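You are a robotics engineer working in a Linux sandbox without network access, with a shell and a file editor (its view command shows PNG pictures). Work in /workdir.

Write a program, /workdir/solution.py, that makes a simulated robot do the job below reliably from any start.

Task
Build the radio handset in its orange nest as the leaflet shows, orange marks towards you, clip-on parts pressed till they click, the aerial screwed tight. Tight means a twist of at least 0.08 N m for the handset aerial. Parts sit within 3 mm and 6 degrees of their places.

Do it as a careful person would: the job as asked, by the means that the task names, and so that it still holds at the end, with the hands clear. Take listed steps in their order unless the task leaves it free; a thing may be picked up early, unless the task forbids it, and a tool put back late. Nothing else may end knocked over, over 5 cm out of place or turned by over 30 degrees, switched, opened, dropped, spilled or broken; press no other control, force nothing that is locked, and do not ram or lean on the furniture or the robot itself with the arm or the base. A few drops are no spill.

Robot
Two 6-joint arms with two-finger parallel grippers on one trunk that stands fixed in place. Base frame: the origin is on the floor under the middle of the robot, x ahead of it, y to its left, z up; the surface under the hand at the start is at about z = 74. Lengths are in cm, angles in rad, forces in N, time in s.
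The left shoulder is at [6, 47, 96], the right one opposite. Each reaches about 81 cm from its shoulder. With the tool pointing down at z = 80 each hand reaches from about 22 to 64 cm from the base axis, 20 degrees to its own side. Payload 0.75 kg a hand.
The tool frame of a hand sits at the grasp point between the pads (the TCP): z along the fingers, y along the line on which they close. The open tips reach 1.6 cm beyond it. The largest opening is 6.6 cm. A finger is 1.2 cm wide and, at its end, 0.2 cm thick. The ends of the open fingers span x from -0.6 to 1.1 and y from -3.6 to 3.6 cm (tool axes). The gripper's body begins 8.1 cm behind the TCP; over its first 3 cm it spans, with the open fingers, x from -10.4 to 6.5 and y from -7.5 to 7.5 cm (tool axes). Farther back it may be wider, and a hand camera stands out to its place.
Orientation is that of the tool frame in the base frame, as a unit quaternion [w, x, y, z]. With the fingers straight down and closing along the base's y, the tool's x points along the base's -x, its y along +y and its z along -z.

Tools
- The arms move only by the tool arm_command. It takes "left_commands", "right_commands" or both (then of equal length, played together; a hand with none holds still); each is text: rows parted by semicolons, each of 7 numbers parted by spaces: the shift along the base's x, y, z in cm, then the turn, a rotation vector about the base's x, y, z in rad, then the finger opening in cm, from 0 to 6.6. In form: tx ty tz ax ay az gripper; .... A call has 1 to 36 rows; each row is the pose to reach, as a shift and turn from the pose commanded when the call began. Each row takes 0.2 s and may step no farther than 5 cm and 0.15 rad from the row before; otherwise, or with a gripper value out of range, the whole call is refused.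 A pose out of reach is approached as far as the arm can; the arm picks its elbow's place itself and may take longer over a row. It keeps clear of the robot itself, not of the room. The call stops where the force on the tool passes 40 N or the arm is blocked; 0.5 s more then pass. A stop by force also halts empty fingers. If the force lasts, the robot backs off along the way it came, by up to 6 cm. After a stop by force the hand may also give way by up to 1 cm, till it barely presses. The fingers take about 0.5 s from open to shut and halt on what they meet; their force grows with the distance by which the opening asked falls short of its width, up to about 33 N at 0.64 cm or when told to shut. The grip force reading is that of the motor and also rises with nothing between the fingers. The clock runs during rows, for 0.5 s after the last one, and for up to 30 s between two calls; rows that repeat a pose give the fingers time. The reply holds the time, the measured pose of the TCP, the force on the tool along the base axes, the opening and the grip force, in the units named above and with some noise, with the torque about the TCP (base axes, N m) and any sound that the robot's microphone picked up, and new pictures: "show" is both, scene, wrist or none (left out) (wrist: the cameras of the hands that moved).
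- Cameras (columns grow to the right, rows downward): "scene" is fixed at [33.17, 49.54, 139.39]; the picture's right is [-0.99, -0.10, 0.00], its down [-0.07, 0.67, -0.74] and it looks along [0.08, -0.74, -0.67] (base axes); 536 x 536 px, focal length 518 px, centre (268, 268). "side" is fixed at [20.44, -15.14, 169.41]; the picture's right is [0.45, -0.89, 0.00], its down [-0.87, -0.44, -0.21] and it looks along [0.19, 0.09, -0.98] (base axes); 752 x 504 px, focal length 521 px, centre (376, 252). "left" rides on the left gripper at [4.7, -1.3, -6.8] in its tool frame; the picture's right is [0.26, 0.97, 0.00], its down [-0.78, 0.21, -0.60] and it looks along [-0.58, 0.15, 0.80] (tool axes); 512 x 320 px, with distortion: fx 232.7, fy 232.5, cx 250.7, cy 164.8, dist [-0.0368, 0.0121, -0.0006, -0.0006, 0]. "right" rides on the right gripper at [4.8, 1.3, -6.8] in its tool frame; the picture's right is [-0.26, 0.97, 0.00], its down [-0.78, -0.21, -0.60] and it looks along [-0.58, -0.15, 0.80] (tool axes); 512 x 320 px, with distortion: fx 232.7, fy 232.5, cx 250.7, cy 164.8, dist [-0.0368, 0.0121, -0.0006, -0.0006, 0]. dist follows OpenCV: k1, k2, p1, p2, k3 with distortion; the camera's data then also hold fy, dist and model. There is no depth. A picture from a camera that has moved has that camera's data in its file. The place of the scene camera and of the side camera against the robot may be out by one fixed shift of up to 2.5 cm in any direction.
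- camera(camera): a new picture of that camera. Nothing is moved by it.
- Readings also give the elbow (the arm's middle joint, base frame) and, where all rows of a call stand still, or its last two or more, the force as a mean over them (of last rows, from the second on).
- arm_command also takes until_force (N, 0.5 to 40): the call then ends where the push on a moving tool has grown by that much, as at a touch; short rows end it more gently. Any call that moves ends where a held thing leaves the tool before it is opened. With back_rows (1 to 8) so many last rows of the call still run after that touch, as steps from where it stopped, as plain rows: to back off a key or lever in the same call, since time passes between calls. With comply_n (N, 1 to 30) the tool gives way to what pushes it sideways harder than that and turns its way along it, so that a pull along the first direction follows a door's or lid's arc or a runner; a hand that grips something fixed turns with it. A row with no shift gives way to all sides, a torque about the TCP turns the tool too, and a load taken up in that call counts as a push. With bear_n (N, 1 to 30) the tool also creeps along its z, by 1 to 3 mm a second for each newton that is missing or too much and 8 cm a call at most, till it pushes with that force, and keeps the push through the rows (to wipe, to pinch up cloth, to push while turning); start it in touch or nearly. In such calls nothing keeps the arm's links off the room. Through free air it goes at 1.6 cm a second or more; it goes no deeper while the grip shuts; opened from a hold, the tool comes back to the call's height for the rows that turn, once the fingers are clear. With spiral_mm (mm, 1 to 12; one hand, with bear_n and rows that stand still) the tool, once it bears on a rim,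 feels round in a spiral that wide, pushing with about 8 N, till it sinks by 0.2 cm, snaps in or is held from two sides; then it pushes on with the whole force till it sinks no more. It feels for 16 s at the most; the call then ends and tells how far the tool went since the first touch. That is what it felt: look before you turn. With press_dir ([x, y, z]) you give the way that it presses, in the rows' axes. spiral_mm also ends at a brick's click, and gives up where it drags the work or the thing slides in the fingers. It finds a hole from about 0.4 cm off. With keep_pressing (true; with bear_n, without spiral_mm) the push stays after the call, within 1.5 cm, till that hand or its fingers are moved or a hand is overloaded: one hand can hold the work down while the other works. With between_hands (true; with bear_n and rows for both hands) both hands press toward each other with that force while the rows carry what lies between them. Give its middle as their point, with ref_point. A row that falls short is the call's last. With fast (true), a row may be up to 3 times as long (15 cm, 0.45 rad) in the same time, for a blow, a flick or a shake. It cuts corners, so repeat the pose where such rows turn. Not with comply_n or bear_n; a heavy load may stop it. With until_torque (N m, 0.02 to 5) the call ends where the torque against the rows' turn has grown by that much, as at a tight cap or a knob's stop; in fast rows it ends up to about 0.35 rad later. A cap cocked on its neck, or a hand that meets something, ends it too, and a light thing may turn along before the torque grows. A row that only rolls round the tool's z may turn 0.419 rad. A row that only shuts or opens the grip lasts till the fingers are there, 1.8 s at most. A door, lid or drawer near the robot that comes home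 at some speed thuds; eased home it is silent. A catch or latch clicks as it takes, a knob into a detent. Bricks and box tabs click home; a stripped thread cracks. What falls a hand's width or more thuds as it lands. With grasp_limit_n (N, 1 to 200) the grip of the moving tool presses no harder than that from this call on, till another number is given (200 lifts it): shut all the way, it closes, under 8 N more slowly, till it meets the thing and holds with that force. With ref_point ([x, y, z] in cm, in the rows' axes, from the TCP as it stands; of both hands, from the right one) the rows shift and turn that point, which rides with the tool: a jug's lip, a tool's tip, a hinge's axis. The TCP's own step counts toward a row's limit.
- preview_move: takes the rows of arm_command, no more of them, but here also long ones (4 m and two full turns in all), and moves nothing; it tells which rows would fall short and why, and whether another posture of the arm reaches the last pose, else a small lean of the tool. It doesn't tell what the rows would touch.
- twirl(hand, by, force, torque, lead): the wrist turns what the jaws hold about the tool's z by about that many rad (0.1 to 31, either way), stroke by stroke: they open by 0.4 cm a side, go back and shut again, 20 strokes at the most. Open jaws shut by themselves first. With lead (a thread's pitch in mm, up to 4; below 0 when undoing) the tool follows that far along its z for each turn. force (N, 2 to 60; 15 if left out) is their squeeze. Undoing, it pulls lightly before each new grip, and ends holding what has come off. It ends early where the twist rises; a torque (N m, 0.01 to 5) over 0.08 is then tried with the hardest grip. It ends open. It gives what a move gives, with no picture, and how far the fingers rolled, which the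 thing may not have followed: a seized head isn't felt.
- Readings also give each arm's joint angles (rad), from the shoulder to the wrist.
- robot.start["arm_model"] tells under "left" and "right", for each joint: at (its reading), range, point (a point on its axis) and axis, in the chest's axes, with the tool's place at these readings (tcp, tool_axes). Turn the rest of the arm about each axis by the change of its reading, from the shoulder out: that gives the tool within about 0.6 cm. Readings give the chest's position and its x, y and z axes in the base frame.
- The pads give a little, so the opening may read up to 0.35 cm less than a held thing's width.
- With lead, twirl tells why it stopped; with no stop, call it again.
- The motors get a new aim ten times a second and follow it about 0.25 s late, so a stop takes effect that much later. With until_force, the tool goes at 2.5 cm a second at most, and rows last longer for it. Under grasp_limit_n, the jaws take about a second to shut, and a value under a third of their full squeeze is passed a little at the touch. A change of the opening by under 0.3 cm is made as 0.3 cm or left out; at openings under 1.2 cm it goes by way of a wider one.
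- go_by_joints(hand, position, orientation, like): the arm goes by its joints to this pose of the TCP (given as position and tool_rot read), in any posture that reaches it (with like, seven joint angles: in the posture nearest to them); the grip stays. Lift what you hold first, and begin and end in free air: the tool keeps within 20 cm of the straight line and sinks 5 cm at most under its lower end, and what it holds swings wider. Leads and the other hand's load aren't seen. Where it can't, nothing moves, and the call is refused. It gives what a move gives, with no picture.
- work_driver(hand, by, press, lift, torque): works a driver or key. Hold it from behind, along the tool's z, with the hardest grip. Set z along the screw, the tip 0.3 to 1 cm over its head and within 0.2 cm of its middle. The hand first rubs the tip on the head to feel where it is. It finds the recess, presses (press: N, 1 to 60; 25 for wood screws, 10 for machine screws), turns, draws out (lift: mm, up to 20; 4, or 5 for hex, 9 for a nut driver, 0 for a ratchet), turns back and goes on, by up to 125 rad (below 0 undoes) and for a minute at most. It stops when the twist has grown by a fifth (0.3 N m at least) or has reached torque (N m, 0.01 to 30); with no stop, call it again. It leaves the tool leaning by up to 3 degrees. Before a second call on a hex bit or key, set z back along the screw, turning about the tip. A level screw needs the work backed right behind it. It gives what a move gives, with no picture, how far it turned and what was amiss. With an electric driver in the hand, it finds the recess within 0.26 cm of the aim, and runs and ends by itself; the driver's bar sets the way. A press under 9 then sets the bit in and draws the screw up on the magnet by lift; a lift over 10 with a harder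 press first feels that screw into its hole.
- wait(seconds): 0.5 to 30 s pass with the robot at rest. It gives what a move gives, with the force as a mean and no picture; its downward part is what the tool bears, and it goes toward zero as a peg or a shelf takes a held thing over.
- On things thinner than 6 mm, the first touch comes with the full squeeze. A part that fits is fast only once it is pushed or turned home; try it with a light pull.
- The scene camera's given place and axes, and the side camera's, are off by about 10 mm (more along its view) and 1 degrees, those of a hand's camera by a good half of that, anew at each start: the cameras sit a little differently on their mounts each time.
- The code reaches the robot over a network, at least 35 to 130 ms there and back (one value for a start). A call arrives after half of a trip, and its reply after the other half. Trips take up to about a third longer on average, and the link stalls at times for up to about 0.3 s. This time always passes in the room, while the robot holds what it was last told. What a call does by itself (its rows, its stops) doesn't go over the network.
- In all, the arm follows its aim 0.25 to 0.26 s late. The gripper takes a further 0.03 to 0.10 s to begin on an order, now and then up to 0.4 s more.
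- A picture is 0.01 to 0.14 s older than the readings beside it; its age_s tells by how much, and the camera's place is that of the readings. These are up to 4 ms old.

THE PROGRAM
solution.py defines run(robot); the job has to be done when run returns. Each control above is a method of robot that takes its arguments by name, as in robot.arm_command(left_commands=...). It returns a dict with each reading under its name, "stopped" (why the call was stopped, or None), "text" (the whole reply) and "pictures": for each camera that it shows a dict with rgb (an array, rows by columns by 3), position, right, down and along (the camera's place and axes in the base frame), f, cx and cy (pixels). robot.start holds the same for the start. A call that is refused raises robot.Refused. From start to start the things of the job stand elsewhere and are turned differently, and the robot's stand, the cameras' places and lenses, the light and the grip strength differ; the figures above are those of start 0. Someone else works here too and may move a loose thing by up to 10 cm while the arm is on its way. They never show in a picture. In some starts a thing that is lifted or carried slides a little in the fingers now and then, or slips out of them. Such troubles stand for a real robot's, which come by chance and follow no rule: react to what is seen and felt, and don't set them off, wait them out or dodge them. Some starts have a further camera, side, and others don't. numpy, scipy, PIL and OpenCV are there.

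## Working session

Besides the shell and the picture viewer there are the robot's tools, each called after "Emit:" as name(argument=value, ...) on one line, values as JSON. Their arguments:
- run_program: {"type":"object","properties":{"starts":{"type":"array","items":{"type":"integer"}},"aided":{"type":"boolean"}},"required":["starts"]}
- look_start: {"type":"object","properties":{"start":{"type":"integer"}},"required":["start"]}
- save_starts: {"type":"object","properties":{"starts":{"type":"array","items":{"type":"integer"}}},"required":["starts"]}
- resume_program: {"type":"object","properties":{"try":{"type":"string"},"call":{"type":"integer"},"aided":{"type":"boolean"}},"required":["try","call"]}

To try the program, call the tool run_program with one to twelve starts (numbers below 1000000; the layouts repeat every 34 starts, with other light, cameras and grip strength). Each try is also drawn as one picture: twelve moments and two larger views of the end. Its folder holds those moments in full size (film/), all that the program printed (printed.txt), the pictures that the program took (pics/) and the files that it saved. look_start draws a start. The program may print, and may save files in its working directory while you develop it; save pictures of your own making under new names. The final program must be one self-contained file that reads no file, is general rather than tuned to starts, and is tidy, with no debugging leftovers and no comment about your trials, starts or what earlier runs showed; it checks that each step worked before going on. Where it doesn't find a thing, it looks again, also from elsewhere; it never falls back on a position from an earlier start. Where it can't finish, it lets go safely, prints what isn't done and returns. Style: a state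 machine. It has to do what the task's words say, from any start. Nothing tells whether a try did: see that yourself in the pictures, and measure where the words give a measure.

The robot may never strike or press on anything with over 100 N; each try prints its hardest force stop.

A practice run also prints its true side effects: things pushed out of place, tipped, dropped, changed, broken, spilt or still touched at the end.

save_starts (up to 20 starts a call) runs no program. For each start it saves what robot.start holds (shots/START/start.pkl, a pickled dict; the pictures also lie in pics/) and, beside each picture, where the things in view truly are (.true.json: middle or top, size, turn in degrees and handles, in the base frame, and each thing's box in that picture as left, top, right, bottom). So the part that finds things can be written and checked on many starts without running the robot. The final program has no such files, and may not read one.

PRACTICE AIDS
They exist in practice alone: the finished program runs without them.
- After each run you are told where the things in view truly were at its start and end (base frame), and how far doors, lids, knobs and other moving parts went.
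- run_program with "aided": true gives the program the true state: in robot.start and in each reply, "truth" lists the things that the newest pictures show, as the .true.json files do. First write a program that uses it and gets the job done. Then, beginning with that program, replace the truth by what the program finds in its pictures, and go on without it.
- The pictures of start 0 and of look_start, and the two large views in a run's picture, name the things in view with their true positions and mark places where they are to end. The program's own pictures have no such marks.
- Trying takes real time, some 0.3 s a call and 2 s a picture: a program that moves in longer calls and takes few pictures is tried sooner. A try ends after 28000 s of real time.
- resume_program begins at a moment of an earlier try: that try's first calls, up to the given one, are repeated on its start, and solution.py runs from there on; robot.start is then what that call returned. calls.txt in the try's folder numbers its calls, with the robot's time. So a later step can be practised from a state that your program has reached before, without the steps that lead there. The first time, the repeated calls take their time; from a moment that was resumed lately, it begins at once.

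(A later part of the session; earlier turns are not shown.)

View /workdir/tmp/m.png

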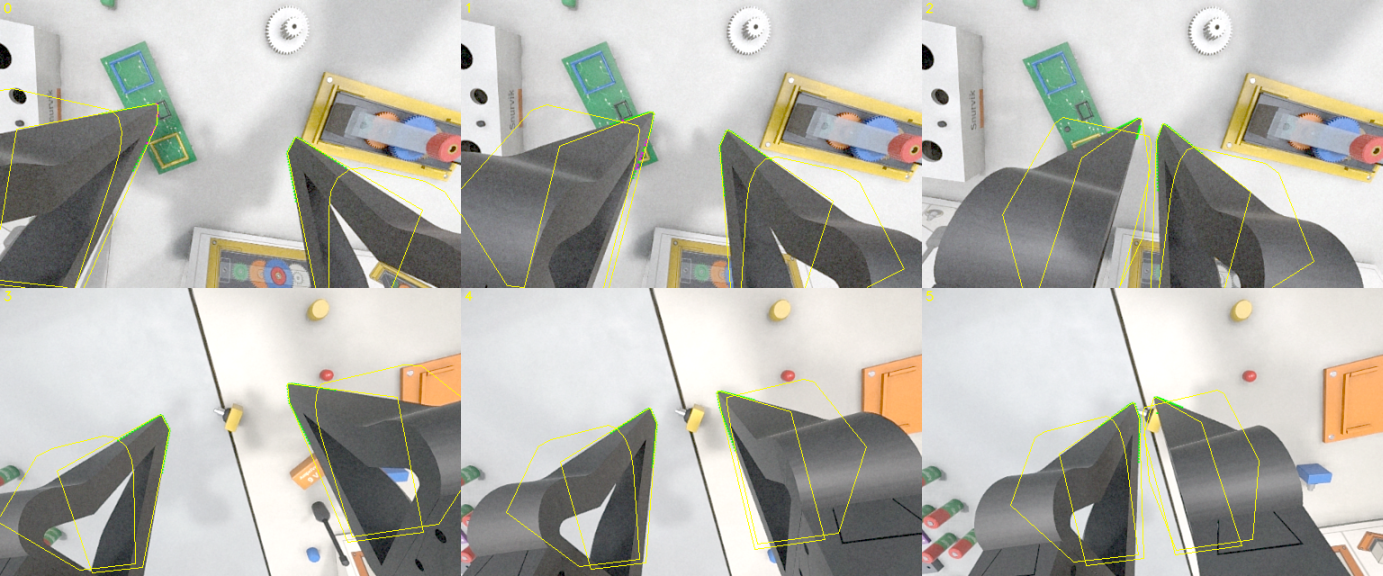

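```bash
cd /workdir; cat build.sh; ls src dev; cat src/00_head.py src/10_geom.py
```

```text
#!/bin/bash
# usage: build.sh [extra file]  -> solution.py ; always writes dev/lib.py
cd /workdir
python3 - "$@" <<'P'
import glob,sys
txt='\n\n\n'.join(open(f).read().strip('\n') for f in sorted(glob.glob('src/*.py')))+'\n'
open('dev/lib.py','w').write(txt)
if len(sys.argv)>1:
    if sys.argv[1]!='final': txt+='\n\n'+'\n\n'.join(open(f).read() for f in sys.argv[1:])
    open('solution.py','w').write(txt)
P
dev:
__pycache__
base0.py
eng0.py
f1.py
f2.py
k1.py
kin.py
leaf.py
lib.py
m1.py
m2.py
m3.pkl
m3.py
m4.pkl
m4.py
mont.py
show.py
truth.py
viz.py

src:
00_head.py
10_geom.py
30_vision.py
"""Builds the radio handset in its nest. Lengths are in cm, angles in rad, forces in N."""

from dataclasses import dataclass, field
from functools import cached_property
from itertools import product

import cv2
import numpy as np
from scipy.spatial import ConvexHull
from scipy.spatial.transform import Rotation

PAINTS = ['plain', 'dark', 'light', 'orange', 'yellow', 'green', 'blue', 'red', 'screw']
PIXEL_ORIGIN = 0.5
# ---------------------------------------------------------------- geometry

X, Y, Z = np.eye(3)


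def turn(vector):
    """Rotation matrix of a rotation vector."""
    return cv2.Rodrigues(np.asarray(vector, float))[0]


def rotvec(matrix):
    return Rotation.from_matrix(matrix).as_rotvec()


def frame(rotation=np.eye(3), place=(0, 0, 0)):
    out = np.eye(4)
    out[:3, :3], out[:3, 3] = rotation, place
    return out


def shift(x=0.0, y=0.0, z=0.0):
    return frame(place=(x, y, z))


def inverse(pose):
    back = pose[:3, :3].T
    return frame(back, -back @ pose[:3, 3])


def apply(pose, points):
    return np.asarray(points, float) @ pose[:3, :3].T + pose[:3, 3]


def squared_up(matrix):
    u, _, v = np.linalg.svd(matrix)
    return u @ v


def unit(vector):
    return vector / (np.linalg.norm(vector, axis=-1, keepdims=True) + 1e-12)


def nudge(pose, step):
    """The pose after a turn and a shift, both in its own axes."""
    return pose @ frame(turn(step[:3]), step[3:])


def gap(pose, other):
    """The step that nudges pose to other."""
    between = inverse(pose) @ other
    return np.r_[rotvec(between[:3, :3]), between[:3, 3]]


def angle_between(a, b):
    return float(np.arccos(np.clip(unit(a) @ unit(b), -1, 1)))


def aligning(a, b):
    """The least rotation that takes direction a to direction b."""
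    return turn(unit(np.cross(a, b)) * angle_between(a, b))


def heading(pose):
    return float(np.arctan2(pose[1, 0], pose[0, 0]))


def wrapped(angle):
    return (angle + np.pi) % (2 * np.pi) - np.pi


class Shape:
    """A rigid thing as convex solids, which hide, and as points on edges, which are matched."""

    SPACING = 0.16

    def __init__(self):
        self.solids, self.corners, self.rows = [], [], []

    def edge(self, a, b, one, other, paint, crease=1.0):
        """An edge between faces with the normals one and other; crease 0 shows only as an outline."""
        a, b = np.asarray(a, float), np.asarray(b, float)
        count = max(1, int(round(np.linalg.norm(b - a) / self.SPACING)))
        for k in (np.arange(count) + 0.5) / count:
            self.rows.append(np.r_[a + k * (b - a), unit(b - a), one, other, crease, PAINTS.index(paint)])

    def solid(self, corners):
        corners = np.asarray(corners, float)
        self.corners.append(corners)
        self.solids.append(np.unique(ConvexHull(corners).equations.round(6), axis=0))
        return self

    def box(self, xs, ys, zs, paint, crease=1.0, solid=True):
        spans = np.array([sorted(xs), sorted(ys), sorted(zs)], float)
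        if solid:
            self.solid(list(product(*spans)))
        for along, i, j in product(range(3), (0, 1), (0, 1)) if paint else ():
            first, second = (along + 1) % 3, (along + 2) % 3
            a, b, one, other = np.zeros((4, 3))
            a[along], b[along] = spans[along]
            a[first] = b[first] = spans[first, i]
            a[second] = b[second] = spans[second, j]
            one[first], other[second] = 2 * i - 1, 2 * j - 1
            self.edge(a, b, one, other, paint, crease)
        return self

    def lathe(self, x, y, profile, paint, crease=1.0):
        """A convex turned solid about an upright axis; the profile lists (radius, height) from below."""
        profile = np.array(profile, float)
        sides = 32 if profile[:, 0].max() > 0.45 else 16
        around = np.arange(sides + 1) * 2 * np.pi / sides
        spoke = np.c_[np.cos(around), np.sin(around), 0 * around]
        middle = unit(spoke[:-1] + spoke[1:])
        base = np.array([x, y, 0.0])
        self.solid([base + r * s + z * Z for r, z in profile for s in spoke[:-1:sides // 16]])
        slopes = [(0, -1), *unit(np.diff(profile, axis=0)[:, ::-1] * [1, -1]), (0, 1)]
        for k, (r, z) in enumerate(profile):
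            below, above = slopes[k], slopes[k + 1]
            for s in range(sides):
                normal = above[0] * middle[s] + above[1] * Z
                self.rows.append(np.r_[base + r * middle[s] + z * Z, np.cross(Z, middle[s]),
                                       below[0] * middle[s] + below[1] * Z, normal, crease, PAINTS.index(paint)])
                if k + 1 < len(profile):
                    self.edge(base + r * spoke[s] + z * Z, base + profile[k + 1, 0] * spoke[s] + profile[k + 1, 1] * Z,
                              above[0] * middle[s - 1] + above[1] * Z, normal, paint, 0.0)
        return self

    def patch(self, outline, normal, paint):
        """A flat mark or the mouth of a hole."""
        outline = np.asarray(outline, float)
        for a, b in zip(outline, np.roll(outline, -1, axis=0)):
            outward = unit(np.cross(b - a, normal))
            self.edge(a, b, normal, outward * np.sign(outward @ (a - outline.mean(axis=0))), paint, -1.0)
        return self

    def disc(self, x, y, z, radius, paint, normal=Z):
        around = np.linspace(0, 2 * np.pi, max(12, int(32 * radius)), endpoint=False)
        radius /= np.cos(np.pi / len(around))
        return self.patch(np.c_[x + radius * np.cos(around), y + radius * np.sin(around), z + 0 * around], normal, paint)

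    def add(self, other, pose=np.eye(4)):
        rows = np.array(other.rows).reshape(-1, 14)
        rows[:, :12] = (rows[:, :12].reshape(-1, 3) @ pose[:3, :3].T).reshape(-1, 12)
        rows[:, :3] += pose[:3, 3]
        self.rows = [*self.rows, *rows]
        self.corners += [apply(pose, c) for c in other.corners]
        self.solids += [planes @ inverse(pose) for planes in other.solids]
        return self

    @cached_property
    def table(self):
        return np.array(self.rows).reshape(-1, 14)

    @cached_property
    def hull(self):
        corners = np.vstack(self.corners)
        return corners[ConvexHull(corners).vertices]

    @cached_property
    def centre(self):
        return (self.hull.min(axis=0) + self.hull.max(axis=0)) / 2

    def hides(self, eye, points, grow=-0.012):
        """Which of the points the solids, grown by so much, hide from the eye."""
        if not self.solids:
            return np.zeros(len(points), bool)
        planes = np.vstack(self.solids).astype(np.float32)
        starts = np.cumsum([0] + [len(s) for s in self.solids[:-1]])
        height = (planes[:, :3] @ eye + planes[:, 3] - grow).astype(np.float32)[:, None]
        rate = planes[:, :3] @ (points - eye).T.astype(np.float32)
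        crossing = -height / np.where(np.abs(rate) < 1e-9, np.float32(1e-9), rate)
        enter = np.maximum.reduceat(np.where(rate <= -1e-9, crossing, np.float32(0)), starts)
        leave = np.minimum.reduceat(np.where(rate > -1e-9, crossing, np.float32(1)), starts)
        return (enter < leave).any(axis=0)
```

```bash
cd /workdir; cat src/30_vision.py; cat dev/base0.py; cat dev/f2.py
```

```text
# ---------------------------------------------------------------- matching shapes to pictures

# What rises across an outline towards the inside of a thing of each paint, as weights of red, green and blue.
RISES = np.array([(0, 0, 0), (-.33, -.33, -.33), (.33, .33, .33), (1, -.2, -.8), (.55, .45, -1), (-.8, 1, -.2),
                  (-.65, -.35, 1), (1, -.6, -.4), (-.8, .1, 1)], np.float32)


class View:
    """One picture, white-balanced, with its lens."""

    def __init__(self, picture):
        rgb = np.asarray(picture['rgb'], np.float32)
        coarse = cv2.resize(rgb, None, fx=0.125, fy=0.125, interpolation=cv2.INTER_AREA).reshape(-1, 3)
        grey = coarse[np.ptp(coarse, axis=1) < 0.3 * coarse.max(axis=1)]
        grey = grey if len(grey) > 50 else coarse
        bright = grey[grey.sum(axis=1) >= np.percentile(grey.sum(axis=1), 70)]
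        self.rgb = rgb / np.maximum(np.median(bright, axis=0), 1).astype(np.float32)
        self.size = np.array(rgb.shape[1::-1])
        self.focal = np.array([picture['f'], picture.get('fy', picture['f'])], float)
        self.middle = np.array([picture['cx'], picture['cy']], float) - PIXEL_ORIGIN
        self.lens = np.array(picture.get('dist', np.zeros(5)), float)
        self.told = frame(squared_up(np.array([picture[k] for k in ('right', 'down', 'along')], float).T),
                          picture['position'])
        self.pose = self.told
        self.blocked = np.zeros(rgb.shape[:2], np.uint8)

    def project(self, points):
        """Pixels of points that are given in the camera's axes."""
        flat = points[..., :2] / np.maximum(points[..., 2:], 0.3)
        x, y = flat[..., 0], flat[..., 1]
        k1, k2, p1, p2 = self.lens[:4]
        r2 = np.minimum(x * x + y * y, 3.0)
        scale = 1 + r2 * (k1 + r2 * k2)
        bent = np.stack([x * scale + 2 * p1 * x * y + p2 * (r2 + 2 * x * x),
                         y * scale + 2 * p2 * x * y + p1 * (r2 + 2 * y * y)], -1)
        return bent * self.focal + self.middle

    def rays(self, pixels):
        matrix = np.array([[self.focal[0], 0, self.middle[0]], [0, self.focal[1], self.middle[1]], [0, 0, 1]])
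        flat = cv2.undistortPoints(np.asarray(pixels, float).reshape(-1, 1, 2), matrix, self.lens).reshape(-1, 2)
        return np.c_[flat, np.ones(len(flat))]

    def on_level(self, pixels, z):
        """Where the rays through these pixels meet the level z."""
        rays = self.rays(pixels) @ self.pose[:3, :3].T
        return self.pose[:3, 3] + rays * ((z - self.pose[2, 3]) / np.minimum(rays[:, 2:], -1e-3))

    def shows(self, pixels, border=3):
        inside = ((pixels >= border) & (pixels <= self.size - 1 - border)).all(axis=-1)
        spots = np.clip(np.round(pixels), 0, self.size - 1).astype(int)
        return inside & (self.blocked[spots[..., 1], spots[..., 0]] == 0)

    def sample(self, pixels, image=None):
        pixels = np.asarray(pixels, np.float32)
        flat = pixels.reshape(len(pixels), -1, 2)
        out = cv2.remap(self.rgb if image is None else image, flat, None, cv2.INTER_LINEAR, borderMode=cv2.BORDER_REPLICATE)
        return out.reshape(pixels.shape[:-1] + out.shape[2:])

    @cached_property
    def slopes(self):
        """The picture's gradient against its local brightness: rows, columns, direction, colour."""
        soft = cv2.GaussianBlur(self.rgb, (0, 0), 1.2)
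        level = cv2.GaussianBlur(self.rgb.max(axis=2), (0, 0), 3)[..., None] + 0.15
        return np.stack([cv2.Sobel(soft, cv2.CV_32F, *d, scale=0.125) / level for d in ((1, 0), (0, 1))], 2)


@dataclass
class Edges:
    """The edge points of a shape that a view should show."""
    index: np.ndarray
    points: np.ndarray
    pixels: np.ndarray
    normals: np.ndarray
    rises: np.ndarray
    weights: np.ndarray


@dataclass
class Match:
    """A shape's pose in the camera's axes, the share and number of edge points that agree, and their information."""
    pose: np.ndarray
    share: float = 0.0
    count: float = 0.0
    information: np.ndarray = field(default_factory=lambda: np.zeros((6, 6)))


def visible_edges(view, shape, pose, screens=(), most=700):
    """screens are other (shape, pose) that may stand in front."""
    table, eye = shape.table, inverse(pose)[:3, 3]
    sight = unit(eye - table[:, :3])
    one, other = (sight * table[:, 6:9]).sum(axis=1), (sight * table[:, 9:12]).sum(axis=1)
    crease = table[:, 12]
    outline = ((one > 0) != (other > 0)) & (crease >= 0)
    keep = outline | ((crease > 0) & (one > 0.05) & (other > 0.05)) | ((crease < 0) & (one > 0.15))
    keep &= np.abs((sight * table[:, 3:6]).sum(axis=1)) < 0.95
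    seen = apply(pose, table[:, :3])
    index = np.flatnonzero(keep & (seen[:, 2] > 2) & view.shows(view.project(seen)))
    index = index[::1 + len(index) // (3 * most)]
    index = index[~shape.hides(eye, table[index, :3] + 0.02 * sight[index])]
    for screen, place in screens:
        back = inverse(place)
        index = index[~screen.hides(back[:3, 3], apply(back, seen[index]), grow=0.1)]
    index = index[::1 + len(index) // most]
    rows, seen = table[index], seen[index]
    pixels = view.project(seen)
    along = view.project(seen + 0.01 * rows[:, 3:6] @ pose[:3, :3].T) - pixels
    normals = unit(along[:, ::-1] * [1, -1])
    outward = np.where(crease[index, None] < 0, rows[:, 9:12], rows[:, 6:9] + rows[:, 9:12])
    normals *= np.sign(((view.project(seen + 0.01 * outward @ pose[:3, :3].T) - pixels) * normals).sum(axis=1, keepdims=True))
    bounding = outline[index] | (crease[index] < 0)
    return Edges(index, rows[:, :3], pixels, normals, RISES[rows[:, 13].astype(int)] * bounding[:, None],
                 np.where(bounding, 1.0, 0.5 * crease[index]))


def edge_strength(slope, rises):
    """How well colour gradients along the outward normal suit an edge of that paint."""
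    plain = np.linalg.norm(slope, axis=-1) / np.sqrt(3)
    painted = -(slope * rises).sum(axis=-1)
    return np.where(rises.any(axis=-1), np.maximum(painted + 0.3 * plain, 0), plain)


def edge_offsets(view, edges, reach):
    """How far along its normal each edge truly lies, and how clear it is (0 to 1)."""
    step = 0.5 if reach < 4 else 1.0
    across = np.arange(-np.ceil(reach / step) * step - 1.5, np.ceil(reach / step) * step + 1.51, step)
    normals = edges.normals[:, None, None]
    spots = (edges.pixels[:, None, None] + across[None, :, None, None] * normals
             + np.array([-1.5, -0.5, 0.5, 1.5])[None, None, :, None] * normals[..., ::-1] * [1, -1])
    colours = view.sample(spots).mean(axis=2)
    span = int(round(2 / step))
    level = colours.max(axis=2).mean(axis=1)[:, None, None] + 0.15
    strength = edge_strength((colours[:, span:] - colours[:, :-span]) / level, edges.rises[:, None])
    before, here, after = strength[:, :-2], strength[:, 1:-1], strength[:, 2:]
    places = across[span // 2 + 1:-span // 2 - 1]
    peaks = np.where((here >= before) & (here > after), here, 0)
    best = (np.sqrt(peaks) * np.exp(-0.5 * (places / reach) ** 2)).argmax(axis=1)
    pick = np.arange(len(best)), best
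    bend = np.minimum(before[pick] - 2 * here[pick] + after[pick], -1e-6)
    offsets = places[best] + step * np.clip(0.5 * (before[pick] - after[pick]) / bend, -0.5, 0.5)
    clear = np.clip((peaks[pick] - 0.025) / 0.07, 0, 1)
    return offsets, clear * view.shows(edges.pixels + offsets[:, None] * edges.normals, 2)


def edge_jacobian(view, edges, pose):
    """How each edge moves along its normal as the pose is nudged."""
    seen = apply(pose, edges.points)
    scaled = edges.normals * view.focal / seen[:, 2:]
    pull = np.c_[scaled, -(scaled * seen[:, :2]).sum(axis=1) / seen[:, 2]] @ pose[:3, :3]
    return np.c_[np.cross(edges.points, pull), pull]


def firmness(pose, axes, turns, shifts, about=(0, 0, 0)):
    """Information that holds a pose within these spreads, along axes (given like the pose), about a point of its own."""
    own = pose[:3, :3].T @ axes
    mix = np.zeros((6, 6))
    mix[:3, :3] = mix[3:, 3:] = own.T
    mix[3:, :3] = own.T @ np.cross(np.eye(3), np.asarray(about, float)).T
    return mix.T @ np.diag(1 / np.square(np.r_[np.broadcast_to(turns, 3), np.broadcast_to(shifts, 3)])) @ mix


def refine(view, shape, pose, prior, firm, screens=(), reaches=(6, 4, 2.5, 1.5, 1.5)):
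    """Moves the pose till the shape's edges lie on the picture's, held towards the prior by firm."""
    match = Match(pose)
    for reach in reaches:
        edges = visible_edges(view, shape, pose, screens)
        if len(edges.index) < 8:
            return Match(pose)
        offsets, clear = edge_offsets(view, edges, reach)
        jacobian = edge_jacobian(view, edges, pose)
        pulled, step = gap(pose, prior), np.zeros(6)
        spread = 0.5 + 0.2 * reach
        for width in (1.5 * reach, reach, max(0.6 * reach, 1.0)):
            left = offsets - jacobian @ step
            weights = clear * edges.weights / (1 + (2 * left / width) ** 2) ** 2 / spread ** 2
            information = jacobian.T @ (jacobian * weights[:, None])
            step = np.linalg.solve(information + firm, jacobian.T @ (weights * offsets) + firm @ pulled)
        pose = nudge(pose, step)
        agree = (edges.weights * clear * np.exp(-0.5 * ((offsets - jacobian @ step) / 0.7) ** 2)).sum()
        match = Match(pose, agree / edges.weights.sum(), agree, information)
    return match


def slide_search(view, shape, pose, radius, screens=(), swing=False):
    """The best fit among sideways shifts by up to radius pixels, as (score, pose); with swing the camera turns instead."""
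    edges = visible_edges(view, shape, pose, screens, most=160)
    if len(edges.index) < 8:
        return 0.0, pose
    span = np.arange(-(radius // 2) * 2, radius + 1, 2)
    moves = np.stack(np.meshgrid(span, span), -1).reshape(-1, 2)
    spots = edges.pixels[:, None] + moves
    cells = np.clip(np.round(spots), 0, view.size - 1).astype(int)
    slope = np.einsum('nmdc,nd->nmc', view.slopes[cells[..., 1], cells[..., 0]], edges.normals.astype(np.float32))
    strength = np.tanh(edge_strength(slope, edges.rises[:, None]) / 0.05)
    scores = edges.weights @ np.where(view.shows(spots), strength, 0.2) / edges.weights.sum()
    best = (scores - 0.04 * (moves ** 2).sum(axis=1) / radius ** 2).argmax()
    middle = apply(pose, edges.points).mean(axis=0)
    ray = view.rays(view.project(middle) + moves[best])[0]
    if swing:
        return scores[best], frame(aligning(middle, ray)) @ pose
    return scores[best], shift(*(ray * middle[2] - middle)) @ pose
import numpy as np
from scipy.spatial.transform import Rotation as Rot
DOWN=np.diag([-1.,1,-1])
def Rq(q): return Rot.from_quat([q[1],q[2],q[3],q[0]]).as_matrix()
def qR(R):
    q=Rot.from_matrix(R).as_quat(); return [float(q[3]),float(q[0]),float(q[1]),float(q[2])]
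def rv(v): return Rot.from_rotvec(v).as_matrix()
def Rz(a): return rv([0,0,a])
def Ry(a): return rv([0,a,0])
def Rx(a): return rv([a,0,0])
SH={'left':np.array([6,47,96.]),'right':np.array([6,-47,96.])}
L1,L2,L3,A0=30.585,30.0,19.97,0.196
def ik(h,p,R):
    W=p-L3*R[:,2]-SH[h]; d=np.linalg.norm(W)
    if d>60.4: return None,d
    psi=np.arctan2(W[1],W[0]); r=np.hypot(W[0],W[1])
    bend=np.arccos(np.clip((d*d-L1*L1-L2*L2)/(2*L1*L2),-1,1))
    al=np.arctan2(r,W[2])-np.arctan2(L2*np.sin(bend),L1+L2*np.cos(bend))
    q1=al-A0;q3=al+bend-q1
    M=(Rz(psi)@Ry(q1+q3)).T@R
    q5=np.arccos(np.clip(M[2,2],-1,1));q4=np.arctan2(M[1,2],M[0,2]);q6=np.arctan2(M[2,1],-M[2,0])
    s=-1 if h=='left' else 1
    return np.array([s*psi,q1,0,q3,s*q4,q5,s*q6]),d
CAMP={'left':np.array([4.7,-1.3,-6.8]),'right':np.array([4.8,1.3,-6.8])}
def _o(M):
    U,_,V=np.linalg.svd(M);return U@V
CAMR={'left':_o(np.array([[.26,.97,0],[-.78,.21,-.6],[-.58,.15,.8]]).T),'right':_o(np.array([[-.26,.97,0],[-.78,-.21,-.6],[-.58,-.15,.8]]).T)}
class A:
    def __init__(s,robot): s.r=robot; s.last=robot.start
    def pose(s,h): return np.array(s.last[h+'_position']),Rq(s.last[h+'_tool_rot'])
    def move(s,h,p,R,g=6.6,step=3,**k):
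        p0,R0=s.pose(h)
        d=np.array(p)-p0; w=Rot.from_matrix(R@R0.T).as_rotvec()
        n=int(max(1,np.ceil(np.linalg.norm(d)/step),np.ceil(np.linalg.norm(w)/0.12)))
        rows=';'.join(' '.join('%.4f'%x for x in [*(d*i/n),*(w*i/n),g]) for i in range(1,n+1))
        s.last=s.r.arm_command(**{h+'_commands':rows},**k)
        if s.last["stopped"]: print(h,np.round(p,1),s.last[h+'_position'],s.last['stopped'])
def view_pose(h,tgt,n,dist,cur=None,off=0.0,zmin=78):
    best=None
    for roll in np.radians(np.arange(0,360,10)):
        z=-n/np.linalg.norm(n); x=np.cross(z,[0.01,0.02,1]);x/=np.linalg.norm(x);y=np.cross(z,x)
        Rc=np.c_[x,y,z]@Rz(roll)@Rx(-off)
        R=Rc@CAMR[h].T; p=tgt-z*dist-R@CAMP[h]
        q,d=ik(h,p,R)
        if q is None or d>59 or abs(q[6])>2.9 or abs(q[4])>2.6 or q[5]>2.1: continue
        pts=p+np.array([[x_,y_,-8.1] for x_ in(-10.4,6.5) for y_ in(-7.5,7.5)]+[[0,3.6,1.6],[0,-3.6,1.6]])@R.T
        if pts[:,2].min()<zmin: continue
        c=d*0.1+(0 if cur is None else np.abs(q-cur).sum())
        if best is None or c<best[0]: best=(c,p,R,q,pts)
    return best
from f1 import *
def fingers(p,w):
    s=Shape()
    for k in(-1,1):
        tip=np.array([(p['x0'],0,1.6),(p['x1'],0,1.6),(p['x1'],p['t'],1.6),(p['x0'],p['t'],1.6)]);root=np.array([(p['X0'],p['O'],-.9),(p['X2'],p['O'],-.9),(p['X2'],p['T'],-.9),(p['X0'],p['T'],-.9)])
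        tip,root=[(a+[0,w/2*p['g']+p['o'],0])*[1,k,1] for a in(tip,root)]
        c=np.vstack([tip,root]).mean(0);s.solid(np.vstack([tip,root]))
        N=[]
        for i in range(4):
            n=unit(np.cross(tip[i]-root[i],root[(i+1)%4]-root[i]));N.append(n*np.sign(n@(root[i]-c)))
        for i in range(4):
            s.edge(tip[i],root[i],N[i-1],N[i],'dark',0);s.edge(tip[i],tip[(i+1)%4],N[i],Z,'dark',0)
    return s
par=dict(x0=-.136,x1=.864,t=.124,X0=-.567,X2=1.516,T=.76,o=0,O=.03,g=1)
log,_=pickle.load(open('../runs/007_start21/log.pkl','rb'))
groups=[]
for h in('left','right'): groups.append([[(View(l[2]),l[3][h+'_width']) for l in log if l[1]==h and l[3][h+'_width']>.5],None,inverse(mount(h))])
for s in range(34):
    st=pickle.load(open(f'../shots/{s}/start.pkl','rb'))
    for h in('left','right'):
        v=View(st['pictures'][h]);q=st[h+'_tool_rot'];Tt=frame(Rotation.from_quat([*q[1:],q[0]]).as_matrix(),st[h+'_position'])
        groups.append([[(v,6.6)],None,inverse(inverse(Tt)@v.told)])
FF=lambda T:firmness(T,inverse(inverse(T))[:3,:3]*0+np.eye(3),.006,[.35,.35,.65],about=inverse(T)[:3,3])
sh=fingers(par,6.6)
for G in groups:
    v=G[0][0][0];sc,T=max((slide_search(v,sh,shift(0,0,dz)@G[2],24) for dz in(-1,-.5,0,.5,1)),key=lambda x:x[0]);G[1]=refine(v,sh,T,G[2],FF(G[2])).pose
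free=list(par);n=len(free)
for it,reach in enumerate((4,3,3,2,2,1.5,1.5,1.5,1.5,1.5)):
    H=np.zeros((n+6*len(groups),)*2);g=np.zeros(len(H));cache={};rs=[]
    for i,G in enumerate(groups):
        ix=np.r_[np.arange(n),n+6*i+np.arange(6)]
        for v,w in G[0]:
            if w not in cache:
                sh=fingers(par,w);cache[w]=sh,[(fingers({**par,k:par[k]+1e-5},w).table[:,:3]-sh.table[:,:3])/1e-5 for k in free]
            sh,D=cache[w];e=visible_edges(v,sh,G[1]);off,cl=edge_offsets(v,e,reach);J=edge_jacobian(v,e,G[1])
            A=np.c_[np.array([(t[e.index]*J[:,3:]).sum(1) for t in D]).T,J];ww=cl/(1+(off/(.5*reach))**2)**2/.25
            H[np.ix_(ix,ix)]+=A.T@(A*ww[:,None]);g[ix]+=A.T@(ww*off);rs.append(np.sqrt((ww*off**2).sum()/ww.sum()))
        F=FF(G[2]);H[np.ix_(ix[n:],ix[n:])]+=F;g[ix[n:]]+=F@gap(G[1],G[2])
    H[:n,:n]+=np.eye(n)*10;d=np.linalg.solve(H,g)
    for j,k in enumerate(free): par[k]+=d[j]
    for i,G in enumerate(groups): G[1]=nudge(G[1],d[n+6*i:][:6])
print({k:round(float(v),3) for k,v in par.items()},np.round(rs[:10],2),np.mean(rs))
D=np.array([gap(inverse(o[2]),inverse(o[1])) for o in groups]);print(D.mean(0),D.std(0),[inverse(G[1])[:3,3] for G in groups[:2]])
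# carve
g3=np.stack(np.meshgrid(np.arange(-3,4,.1),np.arange(0,3.5,.1),np.arange(-5,1.7,.1),indexing='ij'),-1);keep=np.ones(g3.shape[:3],bool);seen=np.zeros(g3.shape[:3])
ims=[]
for G in groups[:2]:
    for v,w in G[0][::2]:
        im=overlay(v,[(fingers(par,w),G[1])],1,None,.5)
        for k in(-1,1):
            a=np.arange(12)*np.pi/6
            for pts in ([(par['x0'],0,1.6),(par['x1'],0,1.6),(par['x1'],.15,1.6),(par['x0'],.15,1.6),(-1.3,0,-5),(-1.3,2,-5),(2.3,0,-3.5),(2.3,1.5,-3.5)],[(1.65+1.1*np.cos(t),y,-3.1+1.1*np.sin(t)) for t in a for y in(.1,2.2)]+[(x,y,-5) for x in(-1,2.2) for y in(.1,2.3)]):
                uv=v.project(apply(G[1],(np.array(pts)+[0,w/2,0])*[1,k,1]));cv2.polylines(im,[cv2.convexHull(np.round(uv).astype('i4'))],True,(0,255,255))
        ims.append(im)
mont(ims,'../tmp/m.png',3,.9)
```

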